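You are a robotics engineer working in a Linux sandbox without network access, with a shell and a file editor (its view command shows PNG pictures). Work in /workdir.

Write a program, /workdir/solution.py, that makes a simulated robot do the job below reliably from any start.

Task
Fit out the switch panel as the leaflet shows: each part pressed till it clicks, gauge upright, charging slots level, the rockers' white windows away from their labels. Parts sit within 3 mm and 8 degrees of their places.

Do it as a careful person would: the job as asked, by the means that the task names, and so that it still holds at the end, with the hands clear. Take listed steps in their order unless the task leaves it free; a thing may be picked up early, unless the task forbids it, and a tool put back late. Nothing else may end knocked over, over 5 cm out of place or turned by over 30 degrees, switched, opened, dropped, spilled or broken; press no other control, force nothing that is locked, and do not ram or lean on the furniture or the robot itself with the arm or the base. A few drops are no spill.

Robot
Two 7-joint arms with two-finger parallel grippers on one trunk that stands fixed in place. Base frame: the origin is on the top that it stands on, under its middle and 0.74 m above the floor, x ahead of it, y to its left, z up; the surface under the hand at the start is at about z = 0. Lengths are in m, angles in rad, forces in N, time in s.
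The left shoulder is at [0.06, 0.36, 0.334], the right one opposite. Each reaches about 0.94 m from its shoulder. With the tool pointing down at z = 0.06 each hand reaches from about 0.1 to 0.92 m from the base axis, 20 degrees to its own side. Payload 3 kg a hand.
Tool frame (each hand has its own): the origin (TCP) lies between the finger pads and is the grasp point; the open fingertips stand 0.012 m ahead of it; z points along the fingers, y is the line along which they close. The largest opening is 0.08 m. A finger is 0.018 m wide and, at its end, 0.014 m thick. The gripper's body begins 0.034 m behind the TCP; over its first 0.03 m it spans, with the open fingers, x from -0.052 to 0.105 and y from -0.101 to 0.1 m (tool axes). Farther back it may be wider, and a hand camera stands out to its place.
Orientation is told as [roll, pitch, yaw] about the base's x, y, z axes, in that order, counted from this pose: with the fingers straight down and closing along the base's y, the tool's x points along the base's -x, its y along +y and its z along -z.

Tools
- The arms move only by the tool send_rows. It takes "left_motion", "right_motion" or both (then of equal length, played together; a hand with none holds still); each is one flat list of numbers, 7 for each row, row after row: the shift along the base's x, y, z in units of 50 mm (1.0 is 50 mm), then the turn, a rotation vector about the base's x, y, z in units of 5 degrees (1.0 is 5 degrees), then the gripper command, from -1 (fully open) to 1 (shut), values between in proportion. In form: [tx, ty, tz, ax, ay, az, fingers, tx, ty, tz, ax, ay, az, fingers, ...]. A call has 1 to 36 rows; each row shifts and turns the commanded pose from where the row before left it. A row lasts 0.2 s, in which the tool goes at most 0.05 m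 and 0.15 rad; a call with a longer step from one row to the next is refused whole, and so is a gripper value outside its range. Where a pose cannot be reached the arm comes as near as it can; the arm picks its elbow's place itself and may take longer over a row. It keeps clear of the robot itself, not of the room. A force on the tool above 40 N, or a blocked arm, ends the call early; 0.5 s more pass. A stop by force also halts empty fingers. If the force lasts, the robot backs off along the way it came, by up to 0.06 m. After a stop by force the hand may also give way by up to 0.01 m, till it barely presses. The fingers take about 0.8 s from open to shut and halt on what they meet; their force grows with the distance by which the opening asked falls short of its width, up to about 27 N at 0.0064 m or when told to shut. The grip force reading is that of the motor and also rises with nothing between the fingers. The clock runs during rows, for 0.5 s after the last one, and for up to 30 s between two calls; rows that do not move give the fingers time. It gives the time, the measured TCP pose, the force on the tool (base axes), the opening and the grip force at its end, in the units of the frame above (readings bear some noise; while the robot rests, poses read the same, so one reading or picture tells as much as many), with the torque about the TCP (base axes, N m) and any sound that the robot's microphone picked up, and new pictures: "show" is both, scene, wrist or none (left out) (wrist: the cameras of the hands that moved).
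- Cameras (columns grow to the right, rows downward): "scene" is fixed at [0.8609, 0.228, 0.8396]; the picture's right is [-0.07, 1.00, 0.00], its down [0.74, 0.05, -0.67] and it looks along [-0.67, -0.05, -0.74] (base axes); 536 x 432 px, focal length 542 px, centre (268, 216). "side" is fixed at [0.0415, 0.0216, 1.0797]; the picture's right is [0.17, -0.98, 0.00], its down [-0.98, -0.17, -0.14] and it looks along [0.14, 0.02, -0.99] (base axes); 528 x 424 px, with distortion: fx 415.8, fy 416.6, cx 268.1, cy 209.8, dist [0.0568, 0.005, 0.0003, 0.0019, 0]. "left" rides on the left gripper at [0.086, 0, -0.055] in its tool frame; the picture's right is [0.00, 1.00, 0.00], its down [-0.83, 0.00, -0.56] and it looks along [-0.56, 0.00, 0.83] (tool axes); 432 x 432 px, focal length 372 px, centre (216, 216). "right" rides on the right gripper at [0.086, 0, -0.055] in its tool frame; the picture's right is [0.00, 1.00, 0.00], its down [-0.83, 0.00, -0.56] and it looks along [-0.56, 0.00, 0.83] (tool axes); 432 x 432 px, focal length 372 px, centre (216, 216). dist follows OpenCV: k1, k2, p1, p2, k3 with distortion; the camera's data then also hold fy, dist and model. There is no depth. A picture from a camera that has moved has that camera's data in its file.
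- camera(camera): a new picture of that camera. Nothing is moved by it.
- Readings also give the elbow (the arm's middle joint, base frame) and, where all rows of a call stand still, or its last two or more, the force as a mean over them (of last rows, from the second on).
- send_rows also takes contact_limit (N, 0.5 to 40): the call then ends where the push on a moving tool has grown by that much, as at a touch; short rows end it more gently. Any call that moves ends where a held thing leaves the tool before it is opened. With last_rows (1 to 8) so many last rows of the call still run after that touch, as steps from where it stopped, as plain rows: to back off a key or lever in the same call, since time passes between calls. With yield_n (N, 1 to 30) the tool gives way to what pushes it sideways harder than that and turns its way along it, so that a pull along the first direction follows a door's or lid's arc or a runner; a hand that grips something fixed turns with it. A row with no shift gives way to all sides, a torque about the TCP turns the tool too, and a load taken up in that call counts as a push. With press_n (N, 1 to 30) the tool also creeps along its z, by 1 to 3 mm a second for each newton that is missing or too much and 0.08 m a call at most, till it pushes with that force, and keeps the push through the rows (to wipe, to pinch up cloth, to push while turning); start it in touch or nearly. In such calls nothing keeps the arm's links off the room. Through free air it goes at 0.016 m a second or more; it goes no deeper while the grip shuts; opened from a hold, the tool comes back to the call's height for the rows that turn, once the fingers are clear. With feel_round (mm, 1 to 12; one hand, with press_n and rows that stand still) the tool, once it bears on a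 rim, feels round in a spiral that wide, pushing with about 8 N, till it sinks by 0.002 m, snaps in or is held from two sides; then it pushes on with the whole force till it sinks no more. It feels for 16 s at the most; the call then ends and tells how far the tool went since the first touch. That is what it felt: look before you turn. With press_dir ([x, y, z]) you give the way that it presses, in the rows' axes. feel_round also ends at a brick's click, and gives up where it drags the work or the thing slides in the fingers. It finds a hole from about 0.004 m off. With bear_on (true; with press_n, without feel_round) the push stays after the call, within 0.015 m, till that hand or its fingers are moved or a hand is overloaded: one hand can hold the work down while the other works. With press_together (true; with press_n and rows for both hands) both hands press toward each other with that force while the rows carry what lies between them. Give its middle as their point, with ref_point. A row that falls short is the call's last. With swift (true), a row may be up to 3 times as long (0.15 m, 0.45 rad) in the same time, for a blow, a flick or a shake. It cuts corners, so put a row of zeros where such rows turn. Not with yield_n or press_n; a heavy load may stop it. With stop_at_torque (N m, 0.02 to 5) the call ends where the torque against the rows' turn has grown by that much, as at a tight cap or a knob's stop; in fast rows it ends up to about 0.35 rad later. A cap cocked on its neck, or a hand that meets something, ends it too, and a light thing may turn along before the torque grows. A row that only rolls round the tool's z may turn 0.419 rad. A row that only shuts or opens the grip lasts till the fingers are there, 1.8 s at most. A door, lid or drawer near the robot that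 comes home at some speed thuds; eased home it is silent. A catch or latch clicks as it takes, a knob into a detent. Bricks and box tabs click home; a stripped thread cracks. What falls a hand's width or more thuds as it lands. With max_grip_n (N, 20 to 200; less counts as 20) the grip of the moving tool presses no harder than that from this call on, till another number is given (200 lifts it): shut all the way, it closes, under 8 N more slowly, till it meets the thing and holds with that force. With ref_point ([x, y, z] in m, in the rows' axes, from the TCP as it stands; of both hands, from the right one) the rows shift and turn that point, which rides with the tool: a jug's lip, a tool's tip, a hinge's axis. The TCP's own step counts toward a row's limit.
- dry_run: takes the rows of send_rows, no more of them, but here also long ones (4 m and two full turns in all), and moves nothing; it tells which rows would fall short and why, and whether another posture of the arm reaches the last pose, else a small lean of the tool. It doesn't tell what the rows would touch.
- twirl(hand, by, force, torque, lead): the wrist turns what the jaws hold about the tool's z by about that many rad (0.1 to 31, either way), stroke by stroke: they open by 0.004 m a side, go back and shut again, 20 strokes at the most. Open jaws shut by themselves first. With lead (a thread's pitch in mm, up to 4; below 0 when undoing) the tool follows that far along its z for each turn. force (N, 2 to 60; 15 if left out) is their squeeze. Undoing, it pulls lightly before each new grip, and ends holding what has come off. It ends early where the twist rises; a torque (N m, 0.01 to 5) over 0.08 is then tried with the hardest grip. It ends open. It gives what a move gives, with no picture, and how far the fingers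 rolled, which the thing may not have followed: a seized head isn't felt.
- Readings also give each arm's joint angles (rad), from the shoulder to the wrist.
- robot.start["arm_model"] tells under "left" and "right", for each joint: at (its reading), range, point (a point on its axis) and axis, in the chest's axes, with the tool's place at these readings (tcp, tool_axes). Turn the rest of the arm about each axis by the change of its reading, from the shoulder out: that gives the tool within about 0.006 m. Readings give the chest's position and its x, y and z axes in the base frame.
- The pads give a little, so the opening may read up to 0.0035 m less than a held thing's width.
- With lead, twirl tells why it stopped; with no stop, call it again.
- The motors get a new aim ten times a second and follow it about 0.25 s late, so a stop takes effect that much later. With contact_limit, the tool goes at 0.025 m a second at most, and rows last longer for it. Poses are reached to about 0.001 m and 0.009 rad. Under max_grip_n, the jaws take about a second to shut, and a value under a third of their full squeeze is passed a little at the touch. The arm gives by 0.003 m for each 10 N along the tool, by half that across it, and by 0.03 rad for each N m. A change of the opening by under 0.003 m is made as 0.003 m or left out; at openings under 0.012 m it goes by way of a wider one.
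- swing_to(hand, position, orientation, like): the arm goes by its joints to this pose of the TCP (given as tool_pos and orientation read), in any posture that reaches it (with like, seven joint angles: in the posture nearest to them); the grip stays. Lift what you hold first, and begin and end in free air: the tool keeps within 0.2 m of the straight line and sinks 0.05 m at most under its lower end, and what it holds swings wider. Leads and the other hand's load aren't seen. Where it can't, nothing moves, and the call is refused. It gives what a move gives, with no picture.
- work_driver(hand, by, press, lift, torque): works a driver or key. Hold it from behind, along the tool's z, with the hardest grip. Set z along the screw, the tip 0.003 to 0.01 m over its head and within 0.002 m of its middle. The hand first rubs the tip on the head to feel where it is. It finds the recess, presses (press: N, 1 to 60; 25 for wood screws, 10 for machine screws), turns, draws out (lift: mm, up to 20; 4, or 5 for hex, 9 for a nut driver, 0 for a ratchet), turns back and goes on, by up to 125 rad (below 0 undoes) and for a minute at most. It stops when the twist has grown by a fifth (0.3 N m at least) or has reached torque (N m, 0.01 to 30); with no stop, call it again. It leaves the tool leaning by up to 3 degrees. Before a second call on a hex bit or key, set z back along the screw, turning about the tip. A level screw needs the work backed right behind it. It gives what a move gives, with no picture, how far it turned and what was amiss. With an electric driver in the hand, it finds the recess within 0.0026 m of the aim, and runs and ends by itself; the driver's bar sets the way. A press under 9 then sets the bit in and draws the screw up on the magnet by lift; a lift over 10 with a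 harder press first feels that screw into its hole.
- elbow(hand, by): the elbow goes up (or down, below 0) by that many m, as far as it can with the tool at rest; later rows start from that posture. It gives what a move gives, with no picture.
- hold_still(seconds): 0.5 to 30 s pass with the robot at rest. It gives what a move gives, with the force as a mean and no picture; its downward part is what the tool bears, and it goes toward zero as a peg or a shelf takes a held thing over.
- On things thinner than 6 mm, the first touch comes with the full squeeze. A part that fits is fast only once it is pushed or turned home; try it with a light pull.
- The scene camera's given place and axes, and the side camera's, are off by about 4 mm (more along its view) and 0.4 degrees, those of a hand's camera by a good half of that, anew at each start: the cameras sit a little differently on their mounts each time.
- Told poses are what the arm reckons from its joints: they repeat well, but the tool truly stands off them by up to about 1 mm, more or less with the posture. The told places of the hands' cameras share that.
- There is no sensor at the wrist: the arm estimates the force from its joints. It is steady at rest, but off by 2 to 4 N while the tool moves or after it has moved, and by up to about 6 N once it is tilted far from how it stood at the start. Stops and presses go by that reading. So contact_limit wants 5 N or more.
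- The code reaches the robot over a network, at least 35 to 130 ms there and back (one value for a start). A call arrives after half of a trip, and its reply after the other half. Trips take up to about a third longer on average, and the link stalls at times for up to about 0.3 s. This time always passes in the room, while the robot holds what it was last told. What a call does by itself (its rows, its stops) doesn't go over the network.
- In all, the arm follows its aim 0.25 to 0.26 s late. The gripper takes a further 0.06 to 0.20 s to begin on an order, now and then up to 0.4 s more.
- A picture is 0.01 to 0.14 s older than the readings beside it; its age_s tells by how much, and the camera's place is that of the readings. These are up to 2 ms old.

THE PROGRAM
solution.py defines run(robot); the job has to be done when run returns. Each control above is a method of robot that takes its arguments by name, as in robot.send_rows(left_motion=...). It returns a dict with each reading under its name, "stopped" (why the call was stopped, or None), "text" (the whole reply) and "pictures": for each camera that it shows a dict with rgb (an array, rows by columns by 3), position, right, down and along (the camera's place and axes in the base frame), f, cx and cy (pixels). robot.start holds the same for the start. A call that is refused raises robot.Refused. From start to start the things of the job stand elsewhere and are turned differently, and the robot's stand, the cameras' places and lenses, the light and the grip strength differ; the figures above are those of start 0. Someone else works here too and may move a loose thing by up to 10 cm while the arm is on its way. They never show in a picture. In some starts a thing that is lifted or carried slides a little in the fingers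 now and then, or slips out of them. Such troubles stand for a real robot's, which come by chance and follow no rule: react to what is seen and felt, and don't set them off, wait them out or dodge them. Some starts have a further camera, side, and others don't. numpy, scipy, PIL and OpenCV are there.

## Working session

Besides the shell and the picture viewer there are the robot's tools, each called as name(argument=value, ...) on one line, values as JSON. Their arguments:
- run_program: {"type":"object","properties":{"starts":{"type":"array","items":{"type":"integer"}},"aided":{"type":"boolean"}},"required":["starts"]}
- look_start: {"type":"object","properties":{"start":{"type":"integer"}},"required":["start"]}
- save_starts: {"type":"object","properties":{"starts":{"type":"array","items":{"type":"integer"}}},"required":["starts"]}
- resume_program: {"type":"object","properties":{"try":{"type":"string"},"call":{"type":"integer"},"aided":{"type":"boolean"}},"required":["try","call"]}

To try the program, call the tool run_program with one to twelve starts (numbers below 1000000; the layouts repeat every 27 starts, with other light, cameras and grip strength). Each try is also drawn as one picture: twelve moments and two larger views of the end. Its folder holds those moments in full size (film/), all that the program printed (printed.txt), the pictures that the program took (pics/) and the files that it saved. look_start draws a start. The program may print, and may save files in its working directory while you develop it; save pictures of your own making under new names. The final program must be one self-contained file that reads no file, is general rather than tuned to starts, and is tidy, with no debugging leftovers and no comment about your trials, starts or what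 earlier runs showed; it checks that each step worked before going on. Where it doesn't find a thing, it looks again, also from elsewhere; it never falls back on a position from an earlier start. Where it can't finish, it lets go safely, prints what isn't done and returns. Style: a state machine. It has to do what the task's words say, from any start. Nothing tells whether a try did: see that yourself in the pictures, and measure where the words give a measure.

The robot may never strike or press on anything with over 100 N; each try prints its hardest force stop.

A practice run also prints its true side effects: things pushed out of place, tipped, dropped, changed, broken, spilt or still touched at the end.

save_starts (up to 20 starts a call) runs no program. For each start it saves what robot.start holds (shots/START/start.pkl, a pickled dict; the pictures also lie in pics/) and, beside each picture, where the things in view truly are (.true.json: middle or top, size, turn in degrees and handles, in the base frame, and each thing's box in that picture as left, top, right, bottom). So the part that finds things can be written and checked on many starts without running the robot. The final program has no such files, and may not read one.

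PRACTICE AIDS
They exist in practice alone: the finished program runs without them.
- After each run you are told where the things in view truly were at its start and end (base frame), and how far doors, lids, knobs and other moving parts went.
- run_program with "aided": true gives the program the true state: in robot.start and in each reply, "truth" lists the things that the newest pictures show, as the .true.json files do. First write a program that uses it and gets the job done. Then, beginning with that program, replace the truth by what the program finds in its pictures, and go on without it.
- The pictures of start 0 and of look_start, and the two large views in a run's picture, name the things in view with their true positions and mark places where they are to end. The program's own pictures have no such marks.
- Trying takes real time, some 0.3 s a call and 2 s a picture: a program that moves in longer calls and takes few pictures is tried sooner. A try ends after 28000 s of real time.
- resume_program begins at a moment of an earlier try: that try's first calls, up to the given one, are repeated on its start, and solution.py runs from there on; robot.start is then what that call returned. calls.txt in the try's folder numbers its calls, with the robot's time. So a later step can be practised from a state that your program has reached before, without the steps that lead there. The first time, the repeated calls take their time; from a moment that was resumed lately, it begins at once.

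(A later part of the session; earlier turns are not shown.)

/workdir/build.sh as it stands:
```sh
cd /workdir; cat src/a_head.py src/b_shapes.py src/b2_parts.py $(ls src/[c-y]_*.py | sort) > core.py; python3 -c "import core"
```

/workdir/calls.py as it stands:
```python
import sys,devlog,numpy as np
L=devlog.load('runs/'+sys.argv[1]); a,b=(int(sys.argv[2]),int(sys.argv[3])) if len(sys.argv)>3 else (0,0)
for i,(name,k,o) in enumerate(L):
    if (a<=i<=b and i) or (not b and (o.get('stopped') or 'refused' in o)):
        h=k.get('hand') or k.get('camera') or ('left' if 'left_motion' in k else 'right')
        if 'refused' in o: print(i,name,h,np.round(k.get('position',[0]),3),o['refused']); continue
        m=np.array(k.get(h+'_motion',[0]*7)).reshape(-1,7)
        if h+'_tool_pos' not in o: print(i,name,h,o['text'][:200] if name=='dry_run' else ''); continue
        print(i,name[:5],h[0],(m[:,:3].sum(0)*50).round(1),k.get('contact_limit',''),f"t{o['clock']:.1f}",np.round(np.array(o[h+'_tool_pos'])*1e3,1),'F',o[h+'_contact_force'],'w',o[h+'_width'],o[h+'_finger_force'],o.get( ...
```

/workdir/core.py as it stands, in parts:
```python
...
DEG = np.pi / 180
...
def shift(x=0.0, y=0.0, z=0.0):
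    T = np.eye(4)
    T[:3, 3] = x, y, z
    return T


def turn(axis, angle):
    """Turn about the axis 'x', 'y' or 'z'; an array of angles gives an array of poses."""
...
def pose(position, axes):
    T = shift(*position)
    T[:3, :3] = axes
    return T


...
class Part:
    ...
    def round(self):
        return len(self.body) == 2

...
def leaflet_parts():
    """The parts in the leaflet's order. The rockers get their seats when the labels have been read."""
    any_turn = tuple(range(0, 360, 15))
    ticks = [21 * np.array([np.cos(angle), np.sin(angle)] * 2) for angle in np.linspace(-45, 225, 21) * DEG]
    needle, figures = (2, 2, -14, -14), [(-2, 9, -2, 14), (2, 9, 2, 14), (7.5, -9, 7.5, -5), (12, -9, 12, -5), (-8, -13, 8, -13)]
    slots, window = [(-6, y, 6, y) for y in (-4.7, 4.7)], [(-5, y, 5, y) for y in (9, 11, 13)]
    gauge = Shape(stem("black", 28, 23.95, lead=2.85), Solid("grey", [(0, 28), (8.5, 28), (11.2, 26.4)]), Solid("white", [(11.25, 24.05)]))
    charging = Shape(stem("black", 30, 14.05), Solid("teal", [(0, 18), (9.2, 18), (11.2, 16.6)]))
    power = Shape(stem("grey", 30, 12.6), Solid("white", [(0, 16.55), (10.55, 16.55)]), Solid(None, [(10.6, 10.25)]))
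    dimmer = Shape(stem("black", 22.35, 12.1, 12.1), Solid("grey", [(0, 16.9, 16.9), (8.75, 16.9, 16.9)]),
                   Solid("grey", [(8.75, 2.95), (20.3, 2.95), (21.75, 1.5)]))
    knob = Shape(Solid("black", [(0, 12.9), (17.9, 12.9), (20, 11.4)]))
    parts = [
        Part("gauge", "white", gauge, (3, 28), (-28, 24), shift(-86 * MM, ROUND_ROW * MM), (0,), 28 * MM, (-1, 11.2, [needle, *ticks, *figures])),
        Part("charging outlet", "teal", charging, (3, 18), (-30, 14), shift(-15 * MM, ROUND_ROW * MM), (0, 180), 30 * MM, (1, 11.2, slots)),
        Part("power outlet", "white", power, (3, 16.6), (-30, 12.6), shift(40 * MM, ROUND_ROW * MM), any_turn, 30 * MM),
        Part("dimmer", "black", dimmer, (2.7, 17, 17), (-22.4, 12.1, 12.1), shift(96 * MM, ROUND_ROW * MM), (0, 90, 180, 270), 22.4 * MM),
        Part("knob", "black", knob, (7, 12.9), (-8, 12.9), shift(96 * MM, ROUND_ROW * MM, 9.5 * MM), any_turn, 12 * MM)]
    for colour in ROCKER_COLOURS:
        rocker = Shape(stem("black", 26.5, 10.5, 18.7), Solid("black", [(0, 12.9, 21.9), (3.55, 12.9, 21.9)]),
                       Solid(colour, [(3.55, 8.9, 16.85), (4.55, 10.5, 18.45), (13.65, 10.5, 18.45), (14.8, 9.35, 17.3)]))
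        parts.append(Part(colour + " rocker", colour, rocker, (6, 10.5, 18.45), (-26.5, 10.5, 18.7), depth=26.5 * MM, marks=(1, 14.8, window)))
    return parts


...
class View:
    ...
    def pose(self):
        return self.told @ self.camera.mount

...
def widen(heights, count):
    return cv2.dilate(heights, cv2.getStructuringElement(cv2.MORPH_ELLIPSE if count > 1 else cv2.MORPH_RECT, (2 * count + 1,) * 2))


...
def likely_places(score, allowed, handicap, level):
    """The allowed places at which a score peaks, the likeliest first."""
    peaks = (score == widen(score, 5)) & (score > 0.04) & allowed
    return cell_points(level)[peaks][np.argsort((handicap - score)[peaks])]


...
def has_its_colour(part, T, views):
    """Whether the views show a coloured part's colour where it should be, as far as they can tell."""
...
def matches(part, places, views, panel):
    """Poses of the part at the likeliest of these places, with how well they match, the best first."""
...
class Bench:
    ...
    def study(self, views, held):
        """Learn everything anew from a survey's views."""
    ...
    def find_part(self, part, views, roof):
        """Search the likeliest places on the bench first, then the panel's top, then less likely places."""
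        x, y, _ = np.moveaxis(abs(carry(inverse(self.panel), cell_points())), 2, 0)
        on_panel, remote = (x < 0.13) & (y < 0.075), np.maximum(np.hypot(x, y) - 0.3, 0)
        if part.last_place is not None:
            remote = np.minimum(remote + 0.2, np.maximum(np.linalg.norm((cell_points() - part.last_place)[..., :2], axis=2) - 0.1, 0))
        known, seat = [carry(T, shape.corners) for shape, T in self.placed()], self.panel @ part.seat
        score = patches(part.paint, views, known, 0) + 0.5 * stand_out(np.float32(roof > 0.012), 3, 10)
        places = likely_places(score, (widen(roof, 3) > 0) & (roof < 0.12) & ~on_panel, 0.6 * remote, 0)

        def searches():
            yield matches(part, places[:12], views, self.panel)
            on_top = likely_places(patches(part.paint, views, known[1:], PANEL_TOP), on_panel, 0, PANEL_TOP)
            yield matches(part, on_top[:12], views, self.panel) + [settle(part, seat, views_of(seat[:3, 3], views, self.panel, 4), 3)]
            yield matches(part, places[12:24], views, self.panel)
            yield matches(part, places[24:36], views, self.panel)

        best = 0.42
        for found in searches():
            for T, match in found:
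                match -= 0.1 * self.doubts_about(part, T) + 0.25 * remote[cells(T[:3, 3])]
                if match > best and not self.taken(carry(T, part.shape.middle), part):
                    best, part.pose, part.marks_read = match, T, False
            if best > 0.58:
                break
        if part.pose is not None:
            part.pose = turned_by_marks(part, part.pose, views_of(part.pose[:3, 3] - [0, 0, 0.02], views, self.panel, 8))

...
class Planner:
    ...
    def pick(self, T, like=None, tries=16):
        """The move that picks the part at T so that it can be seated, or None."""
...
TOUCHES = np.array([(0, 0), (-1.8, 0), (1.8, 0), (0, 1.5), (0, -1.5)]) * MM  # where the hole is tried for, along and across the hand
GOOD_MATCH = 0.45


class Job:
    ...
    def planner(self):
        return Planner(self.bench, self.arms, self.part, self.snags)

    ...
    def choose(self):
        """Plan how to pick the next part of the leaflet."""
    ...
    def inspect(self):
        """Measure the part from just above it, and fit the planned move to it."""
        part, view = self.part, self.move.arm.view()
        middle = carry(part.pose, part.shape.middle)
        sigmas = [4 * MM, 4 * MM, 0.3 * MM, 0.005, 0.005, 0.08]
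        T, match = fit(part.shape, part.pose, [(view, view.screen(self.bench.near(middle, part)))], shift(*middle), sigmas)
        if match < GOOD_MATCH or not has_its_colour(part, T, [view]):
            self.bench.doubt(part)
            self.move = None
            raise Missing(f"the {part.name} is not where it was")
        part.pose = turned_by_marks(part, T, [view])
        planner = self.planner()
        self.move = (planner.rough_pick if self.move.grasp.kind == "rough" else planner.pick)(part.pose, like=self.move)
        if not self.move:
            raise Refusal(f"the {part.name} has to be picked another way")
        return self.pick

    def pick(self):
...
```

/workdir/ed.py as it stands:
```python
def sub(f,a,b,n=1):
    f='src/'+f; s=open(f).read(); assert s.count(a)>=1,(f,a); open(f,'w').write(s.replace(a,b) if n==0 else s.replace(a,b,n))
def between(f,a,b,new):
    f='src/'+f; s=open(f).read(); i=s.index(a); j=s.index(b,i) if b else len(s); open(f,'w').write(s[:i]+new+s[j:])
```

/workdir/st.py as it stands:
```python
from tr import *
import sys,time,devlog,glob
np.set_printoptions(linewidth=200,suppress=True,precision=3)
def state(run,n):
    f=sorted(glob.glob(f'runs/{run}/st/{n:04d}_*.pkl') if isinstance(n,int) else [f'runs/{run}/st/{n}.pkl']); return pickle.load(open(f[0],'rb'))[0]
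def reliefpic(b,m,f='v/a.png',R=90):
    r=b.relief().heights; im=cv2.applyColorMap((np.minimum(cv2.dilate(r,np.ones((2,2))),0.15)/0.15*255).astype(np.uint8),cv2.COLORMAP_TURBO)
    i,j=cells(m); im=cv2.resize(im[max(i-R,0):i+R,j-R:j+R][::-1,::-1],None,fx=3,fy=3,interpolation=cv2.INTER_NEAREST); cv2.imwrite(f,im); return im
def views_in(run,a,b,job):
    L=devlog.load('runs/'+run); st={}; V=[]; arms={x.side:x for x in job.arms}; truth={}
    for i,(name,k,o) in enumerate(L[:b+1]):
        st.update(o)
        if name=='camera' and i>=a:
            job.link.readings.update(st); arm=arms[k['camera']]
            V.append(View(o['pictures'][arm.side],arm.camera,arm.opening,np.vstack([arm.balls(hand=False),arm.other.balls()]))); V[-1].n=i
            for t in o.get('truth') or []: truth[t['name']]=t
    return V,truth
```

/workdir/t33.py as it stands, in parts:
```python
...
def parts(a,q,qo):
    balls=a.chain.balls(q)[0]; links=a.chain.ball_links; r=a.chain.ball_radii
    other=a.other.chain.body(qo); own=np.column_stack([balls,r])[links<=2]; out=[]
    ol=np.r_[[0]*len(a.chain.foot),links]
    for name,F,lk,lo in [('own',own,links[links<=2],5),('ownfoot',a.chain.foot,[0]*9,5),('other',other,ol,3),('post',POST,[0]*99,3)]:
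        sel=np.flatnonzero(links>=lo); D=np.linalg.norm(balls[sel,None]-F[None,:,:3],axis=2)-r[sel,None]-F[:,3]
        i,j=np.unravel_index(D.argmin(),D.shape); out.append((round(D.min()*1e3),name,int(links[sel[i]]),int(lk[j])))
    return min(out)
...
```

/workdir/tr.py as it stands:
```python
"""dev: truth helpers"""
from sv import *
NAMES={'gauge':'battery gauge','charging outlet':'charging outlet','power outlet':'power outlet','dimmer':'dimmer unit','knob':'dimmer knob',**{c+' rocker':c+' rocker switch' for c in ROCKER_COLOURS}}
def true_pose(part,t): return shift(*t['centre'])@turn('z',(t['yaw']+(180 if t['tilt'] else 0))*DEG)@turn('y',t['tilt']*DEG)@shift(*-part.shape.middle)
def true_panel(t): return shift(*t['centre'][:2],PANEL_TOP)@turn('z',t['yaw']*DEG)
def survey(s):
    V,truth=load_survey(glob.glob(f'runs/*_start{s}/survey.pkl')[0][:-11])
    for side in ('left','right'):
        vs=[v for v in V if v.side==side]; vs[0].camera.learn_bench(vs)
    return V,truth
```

View /workdir/v/a.png

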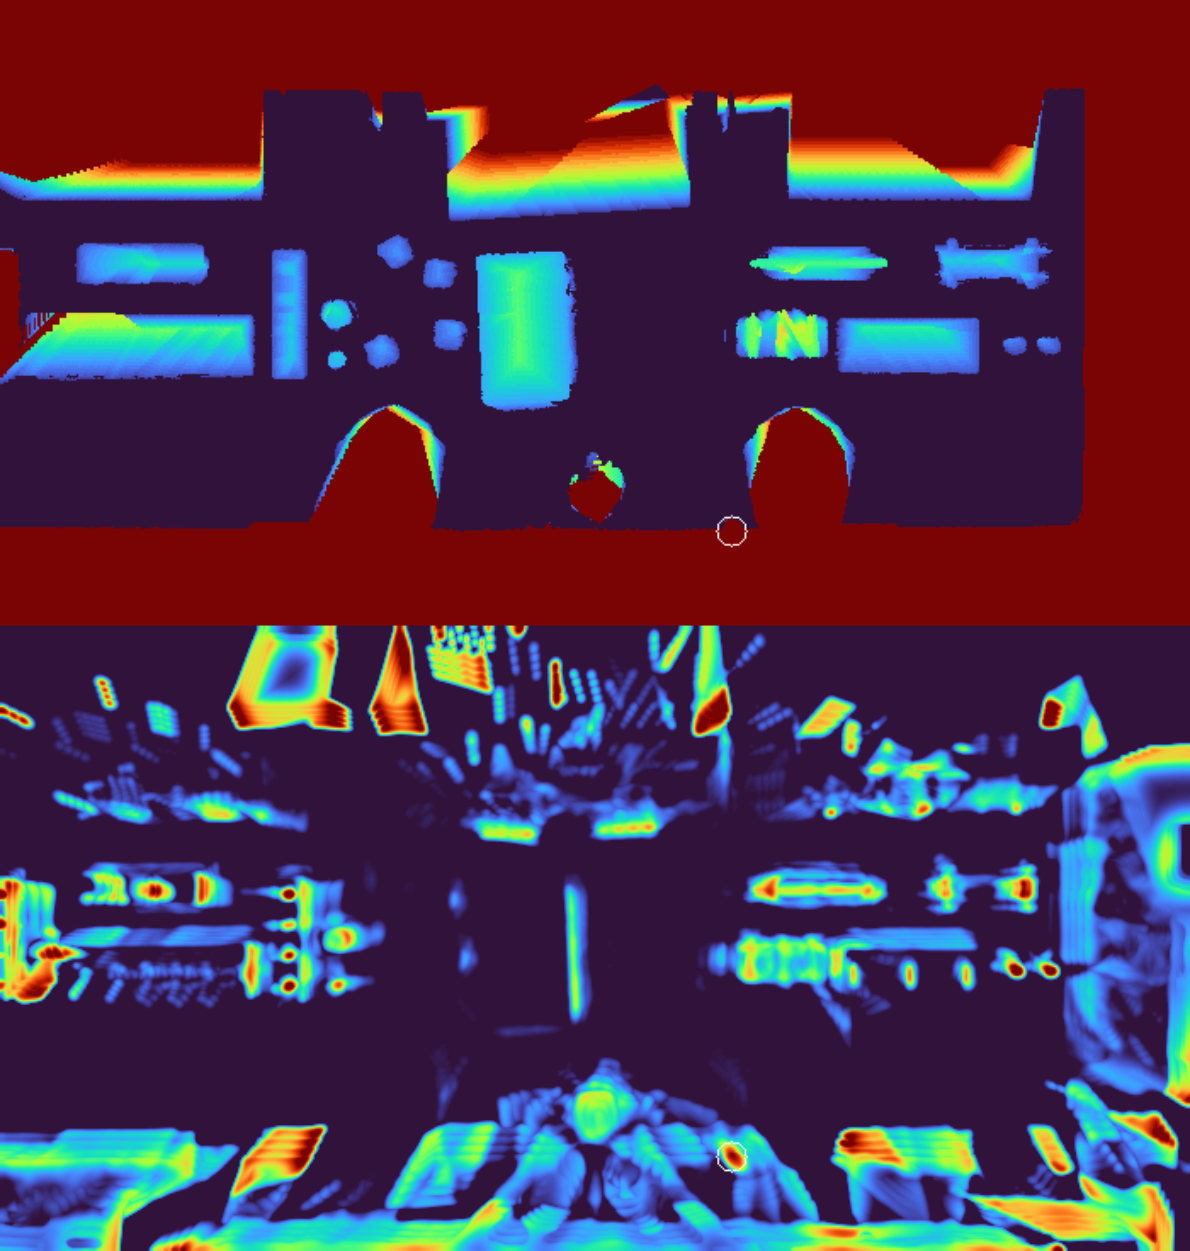

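```bash
cd /workdir; export OPENBLAS_NUM_THREADS=1; cat > /tmp/e.py <<'E'
from ed import *
sub('h_bench.py','''        places = likely_places(score, (widen(roof, 3) > 0) & (roof < 0.12) & ~on_panel, 0.6 * remote, 0)
''','''        low, by_bare_bench = roof < 0.12, widen(np.uint8(roof == 0), 8) > 0
        places = likely_places(score, (widen(roof, 3) > 0) & (low | by_bare_bench) & ~on_panel, 0.6 * remote + 0.15 * ~low, 0)
''')
sub('h_bench.py','''            yield matches(part, places[12:24], views, self.panel)
            yield matches(part, places[24:36], views, self.panel)
''','''            for first in 12, 24, 36:
                yield matches(part, places[first:first + 12], views, self.panel)
''')
sub('k_job.py','if match < GOOD_MATCH or not has_its_colour(part, T, [view]):','if match < SURE_MATCH or not has_its_colour(part, T, [view]):')
sub('k_job.py','GOOD_MATCH = 0.45\n','GOOD_MATCH, SURE_MATCH = 0.45, 0.55  # shares of edges that have to fit: for a thing known to be there, and for one to be picked\n')
sub('b2_parts.py','(7, 12.9), (-8, 12.9)','(7, 12.9), (-5, 12.9)')
E
python /tmp/e.py; sh build.sh; cat > t79.py <<'E'
from st import *
import core
run='029_start35'; place=np.array([-0.082,-0.243,0])
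job=state(run,'0466_survey'); V,_=views_in(run,466-434,550-434,job); b=job.bench; part=b.parts[4]; part.body=(-5,12.9); part.__dict__.pop('grasps',None)
b.study(V,[]); print(part.pose[:3,3],part.pose[2,2]); t=time.time()
try: job.choose(); m=job.move; print(m.arm.side,m.grasp.kind,m.cost,time.time()-t)
except Setback as e: print(e,time.time()-t)
for r in part.rests:
  for p in ((0.34,-0.07),(0.42,-0.15),(0.2,-0.1)):
    for a in (0,90,180,270)[:1 if abs(r[2,2])>0.9 else 4]:
        t=time.time(); m=job.planner().pick(shift(*p)@turn('z',a*DEG)@r); print(r[2,2].round(),p,a,m and (m.arm.side,m.grasp.kind,round(m.cost,1)),round(time.time()-t))
E
python t79.py
```

```text
[-0.093 -0.248  0.013] 6.123233995736766e-17
left body 18.35802100194706 4.278947353363037
1.0 (0.34, -0.07) 0 ('right', 'head', np.float64(0.5)) 1
1.0 (0.42, -0.15) 0 ('right', 'head', np.float64(0.5)) 1
1.0 (0.2, -0.1) 0 ('left', 'head', np.float64(2.5)) 4
0.0 (0.34, -0.07) 0 ('left', 'body', np.float64(20.8)) 9
0.0 (0.34, -0.07) 90 ('left', 'body', np.float64(17.3)) 9
0.0 (0.34, -0.07) 180 ('left', 'body', np.float64(23.9)) 7
0.0 (0.34, -0.07) 270 ('left', 'body', np.float64(20.8)) 5
0.0 (0.42, -0.15) 0 ('left', 'body', np.float64(17.6)) 8
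0.0 (0.42, -0.15) 90 None 0
0.0 (0.42, -0.15) 180 None 2
0.0 (0.42, -0.15) 270 None 0
0.0 (0.2, -0.1) 0 ('left', 'body', np.float64(22.3)) 8
0.0 (0.2, -0.1) 90 ('left', 'body', np.float64(21.4)) 9
0.0 (0.2, -0.1) 180 ('left', 'body', np.float64(17.4)) 9
0.0 (0.2, -0.1) 270 ('left', 'body', np.float64(18.8)) 9
-1.0 (0.34, -0.07) 0 ('left', 'body', np.float64(16.4)) 13
-1.0 (0.42, -0.15) 0 ('left', 'body', np.float64(13.5)) 17
-1.0 (0.2, -0.1) 0 ('left', 'body', np.float64(16.6)) 13
```

```bash
cd /workdir; wc -l runs/029_start35/calls.txt; sed -n '466,468p' runs/029_start35/calls.txt | cut -c1-100; export OPENBLAS_NUM_THREADS=1; python - <<'E'
from st import *
job=state('029_start35','0466_survey'); p=job.bench.parts[4]; p.body=(-5,12.9); p.__dict__.pop('grasps',None)
pickle.dump((job,'survey'),open('v/0466_survey.pkl','wb'))
E
echo /workdir/v/0466_survey.pkl > resume.txt
```

```text
734 runs/029_start35/calls.txt
466 791.7 s swing_to
467 794.5 s swing_to
468 797.2 s swing_to
```

resume_program(try="029_start35", call=466, aided=true)

```text
start 35: the program ran to its end; ended at 958 s after 99 calls; force stops 0; side effects: none; picture: runs/030_start35/film.png
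truly, at the start (base frame, m): switch panel middle [0.277, 0.127, 0.026], turned -177.0 degrees; battery gauge middle [0.368, -0.089, 0.02], turned 114.0 degrees; charging outlet middle [0.185, -0.126, 0.021], turned -161.0 degrees; power outlet middle [0.36, -0.167, 0.015], turned 120.0 degrees; dimmer unit middle [0.097, 0.059, 0.016], turned -81.0 degrees; dimmer knob middle [0.38, 0.007, 0.01], turned -71.0 degrees; yellow rocker switch middle [0.265, 0.259, 0.012], turned 173.0 degrees; blue rocker switch middle [0.411, 0.352, 0.012], turned -147.0 degrees; green rocker switch middle [0.372, 0.276, 0.012], turned -96.0 degrees; red rocker switch middle [0.235, 0.378, 0.012], turned 26.0 degrees; leaflet middle [0.573, 0.049, 0.133], turned -87.0 degrees; red hose tail middle [0.381, 0.54, 0.031], turned -90.0 degrees; yellow hose tail middle [0.327, 0.54, 0.031], turned -90.0 degrees; strainer bowl middle [0.3, 0.455, 0.028], turned -90.0 degrees; hose tail holder middle [0.3, 0.54, 0.01], turned -90.0 degrees; strainer screen middle [0.22, 0.455, 0.026], turned -90.0 degrees
truly, at the end (base frame, m): switch panel middle [0.277, 0.127, 0.026], turned -177.0 degrees; battery gauge middle [0.365, 0.095, 0.043], turned -177.0 degrees; charging outlet middle [0.294, 0.091, 0.042], turned -177.0 degrees; power outlet middle [0.239, 0.089, 0.042], turned 3.0 degrees; dimmer unit middle [0.183, 0.087, 0.051], turned 93.0 degrees; dimmer knob middle [0.452, 0.093, 0.01], turned -93.0 degrees; yellow rocker switch middle [0.265, 0.259, 0.012], turned 173.0 degrees; blue rocker switch middle [0.411, 0.352, 0.012], turned -147.0 degrees; green rocker switch middle [0.372, 0.276, 0.012], turned -96.0 degrees; red rocker switch middle [0.235, 0.378, 0.012], turned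 26.0 degrees; leaflet middle [0.573, 0.049, 0.133], turned -87.0 degrees; strainer bowl middle [0.3, 0.455, 0.028], turned -90.0 degrees; rack upright middle [0.267, -0.278, 0.058], turned -90.0 degrees
Setback: the left arm did not finish its swing: stopped (left hand): the held thing left the tool; the commanded pose is now the measured one.
Setback: the knob is not in sight.
Setback: the left fingers found 0 mm, not the knob.
```

```bash
cd /workdir; export OPENBLAS_NUM_THREADS=1; cut -c1-200 runs/030_start35/trace.txt | head -30; python calls.py 030_start35 1 4;  python calls.py 030_start35 90 99
```

```text
466 t=791/0 survey [knob]
   !! the left arm did not finish its swing: stopped (left hand): the held thing left the tool; the commanded pose is now the measured one
467 t=793/2 recover [knob]
467 t=793/2 choose [knob]
   !! the knob is not in sight
467 t=793/2 recover [knob]
467 t=793/2 survey [knob]
551 t=917/98 choose [knob]
551 t=917/100 approach [knob] left rough 10.1
557 t=947/116 inspect [knob]
      fit knob m 0.94 moved [0.4 0.2 0.1] [ 0.  -0.1  0.2]
558 t=947/118 pick [knob] left rough 11.5
   !! the left fingers found 0 mm, not the knob
564 t=956/123 recover [knob]
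565 t=958/125 choose [knob]
1 swing l [0 0 0]  t793.1 [496.   78.7 335.2] F [-0.7, 1.7, 1.0] w 0.0 17.6 thud stopped (left hand): the held thing left the tool; the commanded pose 
2 swing l [0 0 0]  t795.9 [517.1 500.9 421.8] F [-1.1, -1.0, 0.4] w 0.0 18.0  
3 swing l [0 0 0]  t798.3 [212.7 754.  503.3] F [-1.0, -1.0, -0.7] w 0.0 17.9  
4 swing l [0 0 0]  t800.8 [386.7 720.3 488. ] F [-1.6, -1.1, -0.3] w 0.0 18.2  
90 dry_run left every row is in reach
91 send_ l [   0.     0.  -108.6]  t946.6 [432.8  90.7  86.9] F [-1.1, -0.7, 0.1] w 0.0416 0.0  
92 camera left 
93 dry_run left every row is in reach
94 send_ l [0. 0. 0.]  t949.3 [432.7  90.7  87.2] F [-1.0, -0.5, 0.7] w 0.0416 0.1  
95 send_ l [ -1.7   1.9 -17.6]  t950.3 [430.8  92.2  70.2] F [-0.6, -1.2, 1.4] w 0.0416 0.1  
96 send_ l [  0.   0. -42.] 10 t952.6 [430.7  92.3  27.5] F [-0.7, 0.3, 0.4] w 0.0416 0.0  
97 send_ l [0. 0. 0.]  t954.0 [430.7  92.2  27.6] F [-0.9, 0.5, 0.4] w 0.0 19.2  
98 send_ l [0. 0. 0.]  t955.5 [430.7  92.1  27.6] F [-0.4, -0.1, 0.6] w 0.0412 0.1  
99 send_ l [  0.    0.  167.3]  t957.7 [430.3  93.  195.5] F [-0.4, 0.2, 0.8] w 0.0412 0.1  
```

```bash
cd /workdir && wc -l src/* core.py && ls runs | tail -5 && free -m
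```

```text
   111 src/a_head.py
   171 src/b2_parts.py
   108 src/b_shapes.py
   117 src/c_arm.py
   211 src/d_view.py
   196 src/e_motion.py
   180 src/f_room.py
   229 src/g_find.py
   117 src/h_bench.py
   278 src/j_plan.py
   376 src/k_job.py
  2094 core.py
  4188 total
028_start35
028_start43
028_start44
029_start35
030_start35
               total        used        free      shared  buff/cache   available
Mem:            3984         346        3681          13         161        3637
Swap:              0           0           0
```

```bash
cd /workdir && cat src/k_job.py
```

```text
# =========================================================================== the state machine

# Where the left hand's camera stands in a survey, and what it looks at; the right hand mirrors this.
SURVEY = [((0.66, 0.62, 0.50), (0.33, 0.66, 0)), ((0.70, 0.36, 0.50), (0.33, 0.38, 0)), ((0.70, 0.10, 0.50), (0.33, 0.12, 0)),
          ((0.45, 0.14, 0.50), (0.33, 0.14, 0)), ((0.32, -0.02, 0.47), (0.25, 0.34, 0)), ((0.14, 0.10, 0.50), (0.36, 0.12, 0)),
          ((0.32, 0.36, 0.47), (0.22, 0.00, 0)), ((0.20, 0.42, 0.50), (0.38, 0.42, 0)), ((0.34, 0.28, 0.47), (0.27, 0.62, 0)),
          ((0.36, 0.68, 0.47), (0.27, 0.40, 0)), ((0.20, 0.70, 0.50), (0.30, 0.70, 0))]
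MOST_SETBACKS = 12  # for one part
OVER_SEAT = 5 * MM  # how far over its seat a part is aligned
TOUCHES = np.array([(0, 0), (-1.8, 0), (1.8, 0), (0, 1.5), (0, -1.5)]) * MM  # where the hole is tried for, along and across the hand
GOOD_MATCH, SURE_MATCH = 0.45, 0.55  # shares of edges that have to fit: for a thing known to be there, and for one to be picked


class Job:
    """Each state is a method that gives the next state. A setback leads to the state `recover`."""

    def __init__(self, robot):
        self.link, self.bench = Link(robot), Bench()
        self.arms = [Arm(self.link, side) for side in ("left", "right")]
        self.arms[0].other, self.arms[1].other = self.arms[::-1]
        self.part = self.bench.parts[0]
        self.move = self.offer_way = None  # what is planned
        self.trouble, self.snags = None, []
        self.surveys = self.setbacks = self.setbacks_in_hand = self.misses = self.taps = self.clicks = 0
        self.faults = []

    def run(self):
        state = self.raise_hands
        while state:
            try:
                state = state()
            except Setback as trouble:
                self.trouble, state = trouble, self.recover

    # ------------------------------------------------------------------------------- helpers

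    @property
    def holder(self):
        return next((arm for arm in self.arms if arm.part), None)

    def planner(self):
        return Planner(self.bench, self.arms, self.part, self.snags)

    def park(self):
        relief = self.bench.relief()
        arms = sorted(self.arms, key=lambda arm: -arm.pose[1, 3] * arm.outward)
        with contextlib.suppress(Setback):
            arms[0].park(relief)
        for arm in arms[::-1]:
            arm.park(relief)

    def enter(self, arm, way):
        """Send one arm along a way, with the other one standing aside."""
        relief = self.bench.relief()
        try:
            arm.other.travel(way.other_q, relief)
        except Refusal:
            arm.park(relief)
            arm.other.travel(way.other_q, relief)
        arm.enter(way, relief)

    def look_from(self, arm, eye, target):
        """A view of the target from the eye, or None if the arm cannot get there."""
        relief = self.bench.relief()
        way = viewpoint(arm, eye, target, relief)
        with contextlib.suppress(Setback):
            if way:
                arm.travel(way.postures[0], relief)
                return arm.view()

    def see_seat(self, view, T):
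        """The pose of the part's seat as a close view shows it, with the part at T; brings the panel's pose up to date."""
        bench, seat = self.bench, self.bench.panel @ self.part.seat
        hidden = view.screen([(self.part.shape.solids, T)] + [(part.shape.solids, bench.panel @ part.seat) for part in bench.seated])
        seen, match = fit(PANEL, bench.panel, [(view, hidden)], seat, [3 * MM, 3 * MM, 1.5 * MM, 0.006, 0.006, 0.02])
        if match < GOOD_MATCH:
            raise Missing("the panel is not where it was")
        seen = seen @ self.part.seat
        bench.panel = shift(*seen[:2, 3], seat[2, 3]) @ turn("z", heading(seen)) @ inverse(self.part.seat)
        return seen

    def see_held(self, holder, *views):
        """The pose of a held part as close views from either hand show it; brings its hold up to date."""
        hands = [(hand_solids(round(arm.opening / MM)), arm.pose) for arm in self.arms]
        sights = [(view, view.screen([hand for arm, hand in zip(self.arms, hands) if arm.camera is not view.camera])) for view in views]
        look = functools.partial(fit, self.part.shape, holder.pose @ holder.hold, sights, holder.pose)
        T, match = look([3.5 * MM, 1.2 * MM, 3.5 * MM, 0.02, 0.1, 0.02])
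        if match < 0.7:  # it may have slid a long way in the fingers
            slid_far = look([5 * MM, 1.2 * MM, 5 * MM, 0.02, 0.4, 0.02])
            T, match = slid_far if slid_far[1] > match + 0.12 else (T, match)
        if match < GOOD_MATCH or not has_its_colour(self.part, T, views):
            raise Setback(f"the {self.part.name} cannot be made out in the {holder.side} hand")
        T = turned_by_marks(self.part, T, views)
        holder.hold = inverse(holder.pose) @ T
        return T

    def nearest_turn(self, seat, T):
        """The seat, turned in the permitted way that is nearest to the part's pose T."""
        if len(self.part.turns) > 4:
            return seat @ turn("z", heading(inverse(seat) @ T))
        return min(seat @ turn("z", np.array(self.part.turns) * DEG), key=lambda turned: gap(turned, T)[1])

    # -------------------------------------------------------------------------------- states

    def raise_hands(self):
        for arm in self.arms:
            arm.move(shift(z=max(0, 0.38 - arm.pose[2, 3])) @ arm.pose)
        return self.survey

    def survey(self):
        """Look at the whole bench from many sides, and closely round the place where a part was missed."""
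        self.move, views = None, []
        self.park()
        random, place = np.random.default_rng(self.surveys), self.part.last_place
        ring = [] if place is None else carry(shift(*place[:2]) @ turn("z", np.arange(8) * 45 * DEG + self.surveys), np.array([[0.22, 0, 0.4], [0, 0, 0]]))
        for arm in self.arms:
            stations = np.array(SURVEY) * [1, arm.outward, 1] + random.uniform(-1, 1, (len(SURVEY), 2, 3)) * [[min(self.surveys, 2) * 0.025], [0]]
            own = list(filter(None, (self.look_from(arm, *station) for station in stations)))
            if not own:
                raise Missing(f"the {arm.side} hand got no view of the bench")
            arm.camera.learn_bench(own)
            close = [self.look_from(arm, *station) for station in ring]
            ring = [station for station, view in zip(ring, close) if not view]
            views += own + list(filter(None, close))
            arm.park(self.bench.relief())
        self.surveys += 1
        self.bench.study(views, [arm.part for arm in self.arms])
        return self.choose

    def choose(self):
        """Plan how to pick the next part of the leaflet."""
        self.move, self.setbacks_in_hand = None, 0
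        if self.holder:
            return self.decide
        part = next((part for part in self.bench.parts if not part.seated), None)
        if part is None:
            return self.finish
        if part is not self.part:
            self.part, self.setbacks, self.snags = part, 0, []
        if part.pose is None:
            raise Missing(f"the {part.name} is not in sight")
        planner = self.planner()
        if not planner.can_seat():
            part.last_place = (self.bench.panel @ part.seat)[:3, 3]
            raise Missing(f"there is no room at the {part.name}'s seat")
        self.move = planner.pick(part.pose)
        if not self.move or planner.snag_cost(self.move.tool) > 20:
            self.move = planner.rough_pick(part.pose) or self.move
        if not self.move:
            self.bench.doubt(part)
            raise Missing(f"there is no room to pick the {part.name}")
        return self.approach

    def approach(self):
        self.move.arm.set_fingers(self.move.opening)
        self.enter(self.move.arm, self.move.way)
        return self.inspect

    def inspect(self):
        """Measure the part from just above it, and fit the planned move to it."""
        part, view = self.part, self.move.arm.view()
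        middle = carry(part.pose, part.shape.middle)
        sigmas = [4 * MM, 4 * MM, 0.3 * MM, 0.005, 0.005, 0.08]
        T, match = fit(part.shape, part.pose, [(view, view.screen(self.bench.near(middle, part)))], shift(*middle), sigmas)
        if match < SURE_MATCH or not has_its_colour(part, T, [view]):
            self.bench.doubt(part)
            self.move = None
            raise Missing(f"the {part.name} is not where it was")
        part.pose = turned_by_marks(part, T, [view])
        planner = self.planner()
        self.move = (planner.rough_pick if self.move.grasp.kind == "rough" else planner.pick)(part.pose, like=self.move)
        if not self.move:
            raise Refusal(f"the {part.name} has to be picked another way")
        return self.pick

    def pick(self):
        arm, part = self.move.arm, self.part
        gate, hover, tool = self.move.way.path
        arm.rehearse(hover, tool, hover, gate)
        arm.set_fingers(self.move.opening)
        arm.way_out = [hover, gate]
        arm.move(hover, between(hover, tool, 0.3))
        arm.move(tool, contact_limit=10)
        arm.take(part, part.pose, self.move.grasp)
        part.pose = None
        arm.leave()
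        return self.decide

    def decide(self):
        """Plan what to do with the held part: seat it, hand it over or else lay it down to be picked anew."""
        arm, planner = self.holder, self.planner()
        self.move = None
        if self.setbacks_in_hand < 3:
            self.move = planner.seating(arm, arm.grasp, arm.hold)
            if self.move:
                return self.carry_to_seat
            meeting = arm.grasp.kind == "body" and planner.meeting(arm, arm.grasp, arm.hold)
            if meeting:
                self.offer_way, self.move = meeting.offer, meeting.take
                return self.hold_out
        return self.lay_down

    def hold_out(self):
        taker = self.move.arm
        self.enter(taker.other, self.offer_way)
        taker.set_fingers(self.move.opening)
        taker.enter(self.move.way, self.bench.relief())
        return self.hand_over

    def hand_over(self):
        """Both cameras measure the part twice while the taker comes to take its head; then the giver lets go."""
        taker, giver = self.move.arm, self.move.arm.other
        T = self.see_held(giver, giver.view(), taker.view())
        grasp = self.planner().retake(giver, T, self.move)
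        if not grasp:
            raise Setback(f"the {self.part.name} has to be handed over another way")
        taker.set_fingers(min(grasp.width + 14 * MM, WIDEST))
        taker.move(T @ grasp.tool @ shift(z=-0.035))
        T = self.see_held(giver, giver.view(), taker.view())
        taker.way_out.insert(0, T @ grasp.tool @ shift(z=-0.035))
        taker.move(taker.way_out[0], T @ grasp.tool, contact_limit=10)
        taker.take(self.part, T, grasp)
        giver.let_go(16 * MM)
        giver.leave()
        taker.leave()
        self.setbacks_in_hand = 0
        return self.decide

    def lay_down(self):
        arm, part = self.holder, self.part
        self.move = self.planner().laying(arm, arm.grasp, arm.hold)
        if not self.move:
            raise Missing(f"there is no room to lay the {part.name} down")
        self.enter(arm, self.move.way)
        arm.move(shift(z=0.02) @ self.move.tool)
        arm.push(shift(z=0.5 * MM) @ self.move.tool, contact_limit=7)
        laid = self.move.tool @ arm.hold
        arm.let_go(self.move.opening - arm.grasp.width)
        views = []
        for rise in 0.07, 0.12:
            arm.move(shift(z=rise) @ self.move.tool)
            views.append(arm.view())
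        arm.way_out = arm.way_out[-1:]
        arm.leave()
        self.bench.find_again(part, laid[:3, 3] * [1, 1, 0], views)
        self.setbacks += 1
        return self.choose if self.setbacks <= MOST_SETBACKS else self.finish

    def carry_to_seat(self):
        self.enter(self.move.arm, self.move.way)
        self.misses = self.taps = 0
        return self.sight

    def sight(self):
        """From well above, measure how the part is held and where its seat is, and fit the planned move to that."""
        arm, view = self.move.arm, self.move.arm.view()
        T = self.see_held(arm, view)
        seat = self.see_seat(view, T)
        move = self.planner().seating(arm, arm.grasp, arm.hold, like=self.move)
        if not (move and self.part.marks_read):
            raise Setback(f"the {self.part.name} cannot be seated as it is held")
        gate, hover, tool = move.way.path
        arm.rehearse(hover, tool, hover, gate)
        self.move, arm.way_out = move, [hover, gate]
        goal = self.nearest_turn(seat, move.tool @ arm.hold) @ shift(z=self.part.depth + OVER_SEAT) @ inverse(T) @ arm.aim
        arm.move(shift(z=move.rise - self.part.depth - OVER_SEAT) @ goal, shift(z=0.01) @ goal)
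        arm.move(goal, contact_limit=10)
        return self.align

    def align(self):
        """Bring the part's tip just over its seat, measuring both in the same pictures."""
        arm = self.move.arm
        for _ in range(4):
            view = arm.view()
            T = self.see_held(arm, view)
            goal = self.nearest_turn(self.see_seat(view, T), T) @ shift(z=self.part.depth + OVER_SEAT)
            tip = shift(z=-self.part.depth * self.part.has_stem)
            error = step_of(inverse(goal @ tip) @ T @ tip)
            if np.hypot(*error[:2]) < 0.6 * MM and abs(error[2]) < 2 * MM and np.linalg.norm(error[3:]) < 1.2 * DEG:
                break
            goal = goal @ inverse(T) @ arm.aim
            arm.move(shift(z=8 * MM) @ goal, shift(z=4 * MM) @ goal, goal)
        return self.lower

    def lower(self):
        """Lower the part into its seat. While it bears on the rim, lift it and try a little to each side; then align it anew."""
        arm, over = self.move.arm, self.move.arm.aim
        drop = self.part.depth + OVER_SEAT - max(2.5 * MM, self.move.short)
        across = unit(over[:3, 1] * [1, 1, 0])
        self.clicks = self.link.clicks
        for aside in TOUCHES @ [np.cross([0, 0, 1], across), across]:
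            if aside.any():
                arm.push(shift(*aside) @ over)
            if arm.sink(shift(z=-drop) @ shift(*aside) @ over):
                return self.press
            arm.push(shift(z=over[2, 3] - arm.aim[2, 3]) @ arm.aim)
        self.misses += 1
        if self.misses > 1:
            raise Setback(f"the {self.part.name} does not go into its seat")
        return self.align

    def press(self):
        arm = self.move.arm
        if not self.move.short:
            arm.press(self.clicks, 27)
        self.part.pose = shift(z=-self.move.short) @ arm.pose @ arm.hold
        arm.let_go(self.move.opening - arm.grasp.width)
        arm.move(shift(z=min(0.05, self.move.rise) - self.move.short) @ arm.aim)
        return self.check

    def check(self):
        """See that the part sits as it should. One that has not clicked is pressed with the fingertips or picked anew."""
        arm, part, view = self.move.arm, self.part, self.move.arm.view()
        clicked = self.link.clicks > self.clicks
        try:
            seat = self.see_seat(view, part.pose)
        finally:
            part.seated = clicked
        T, match = fit(part.shape, self.nearest_turn(seat, part.pose), [(view, view.screen())], seat, [0.7 * MM, 0.7 * MM, 2 * MM, 0.02, 0.02, 0.02])
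        T = turned_by_marks(part, T, [view])
        distance, angle = gap(self.nearest_turn(seat, T), T)
        print(f"{part.name}: {'clicked' if clicked else 'no click'}, {distance / MM:.1f} mm and {angle / DEG:.1f} degrees from its place")
        if clicked:
            if match > GOOD_MATCH and (distance > 3 * MM or angle > 8 * DEG):
                self.faults.append(f"the {part.name} does not sit true")
            arm.leave()
            return self.choose
        part.pose = self.bench.panel @ part.seat @ inverse(seat) @ T
        if self.taps < 2 and distance < 5 * MM and angle < 6 * DEG:
            return self.tap
        raise Setback(f"the {part.name} has not clicked")

    def tap(self):
        """Press on the part's top with the shut fingers."""
        arm, over = self.move.arm, self.move.arm.aim
        self.taps += 1
        arm.set_fingers(0)
        top = carry(self.part.pose, np.array([0, 0, self.part.shape.corners[:, 2].max()]))
        tips = carry(arm.aim, np.array([[-8 * MM, 0, TIP], [0, 0, TIP + MM], [8 * MM, 0, TIP]]))
        touch = shift(*(top - tips[tips[:, 2].argmin()])) @ arm.aim
        arm.move(shift(z=0.015) @ touch)
        arm.push(shift(z=-4 * MM) @ touch, contact_limit=6)
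        arm.press(self.clicks, 45, 2.2 * MM * self.taps)
        arm.move(over)
        arm.set_fingers(self.move.opening)
        return self.check

    def recover(self):
        """Get both arms into free air, and go on from what is known then."""
        print(f"Setback: {self.trouble}.")
        self.setbacks += self.trouble.burden
        self.setbacks_in_hand += self.trouble.burden
        if self.move:
            self.snags.append((self.move.tool, self.trouble.aversion))
            self.move = None
        if self.setbacks > MOST_SETBACKS + 3:
            return self.report
        for arm in sorted(self.arms, key=lambda arm: bool(arm.part)):
            arm.leave()
        if self.setbacks > MOST_SETBACKS:
            return self.lay_down if self.holder else self.finish
        if isinstance(self.trouble, Missing) or self.bench.panel is None:
            return self.survey
        return self.decide if self.holder else self.choose

    def finish(self):
        self.park()
        return self.report

    def report(self):
        faults = self.faults + [f"the {part.name} is not fitted" for part in self.bench.parts if not part.seated]
        print("Not done: " + "; ".join(faults) + "." if faults else "All parts are fitted and have clicked.")


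def run(robot):
    Job(robot).run()
```

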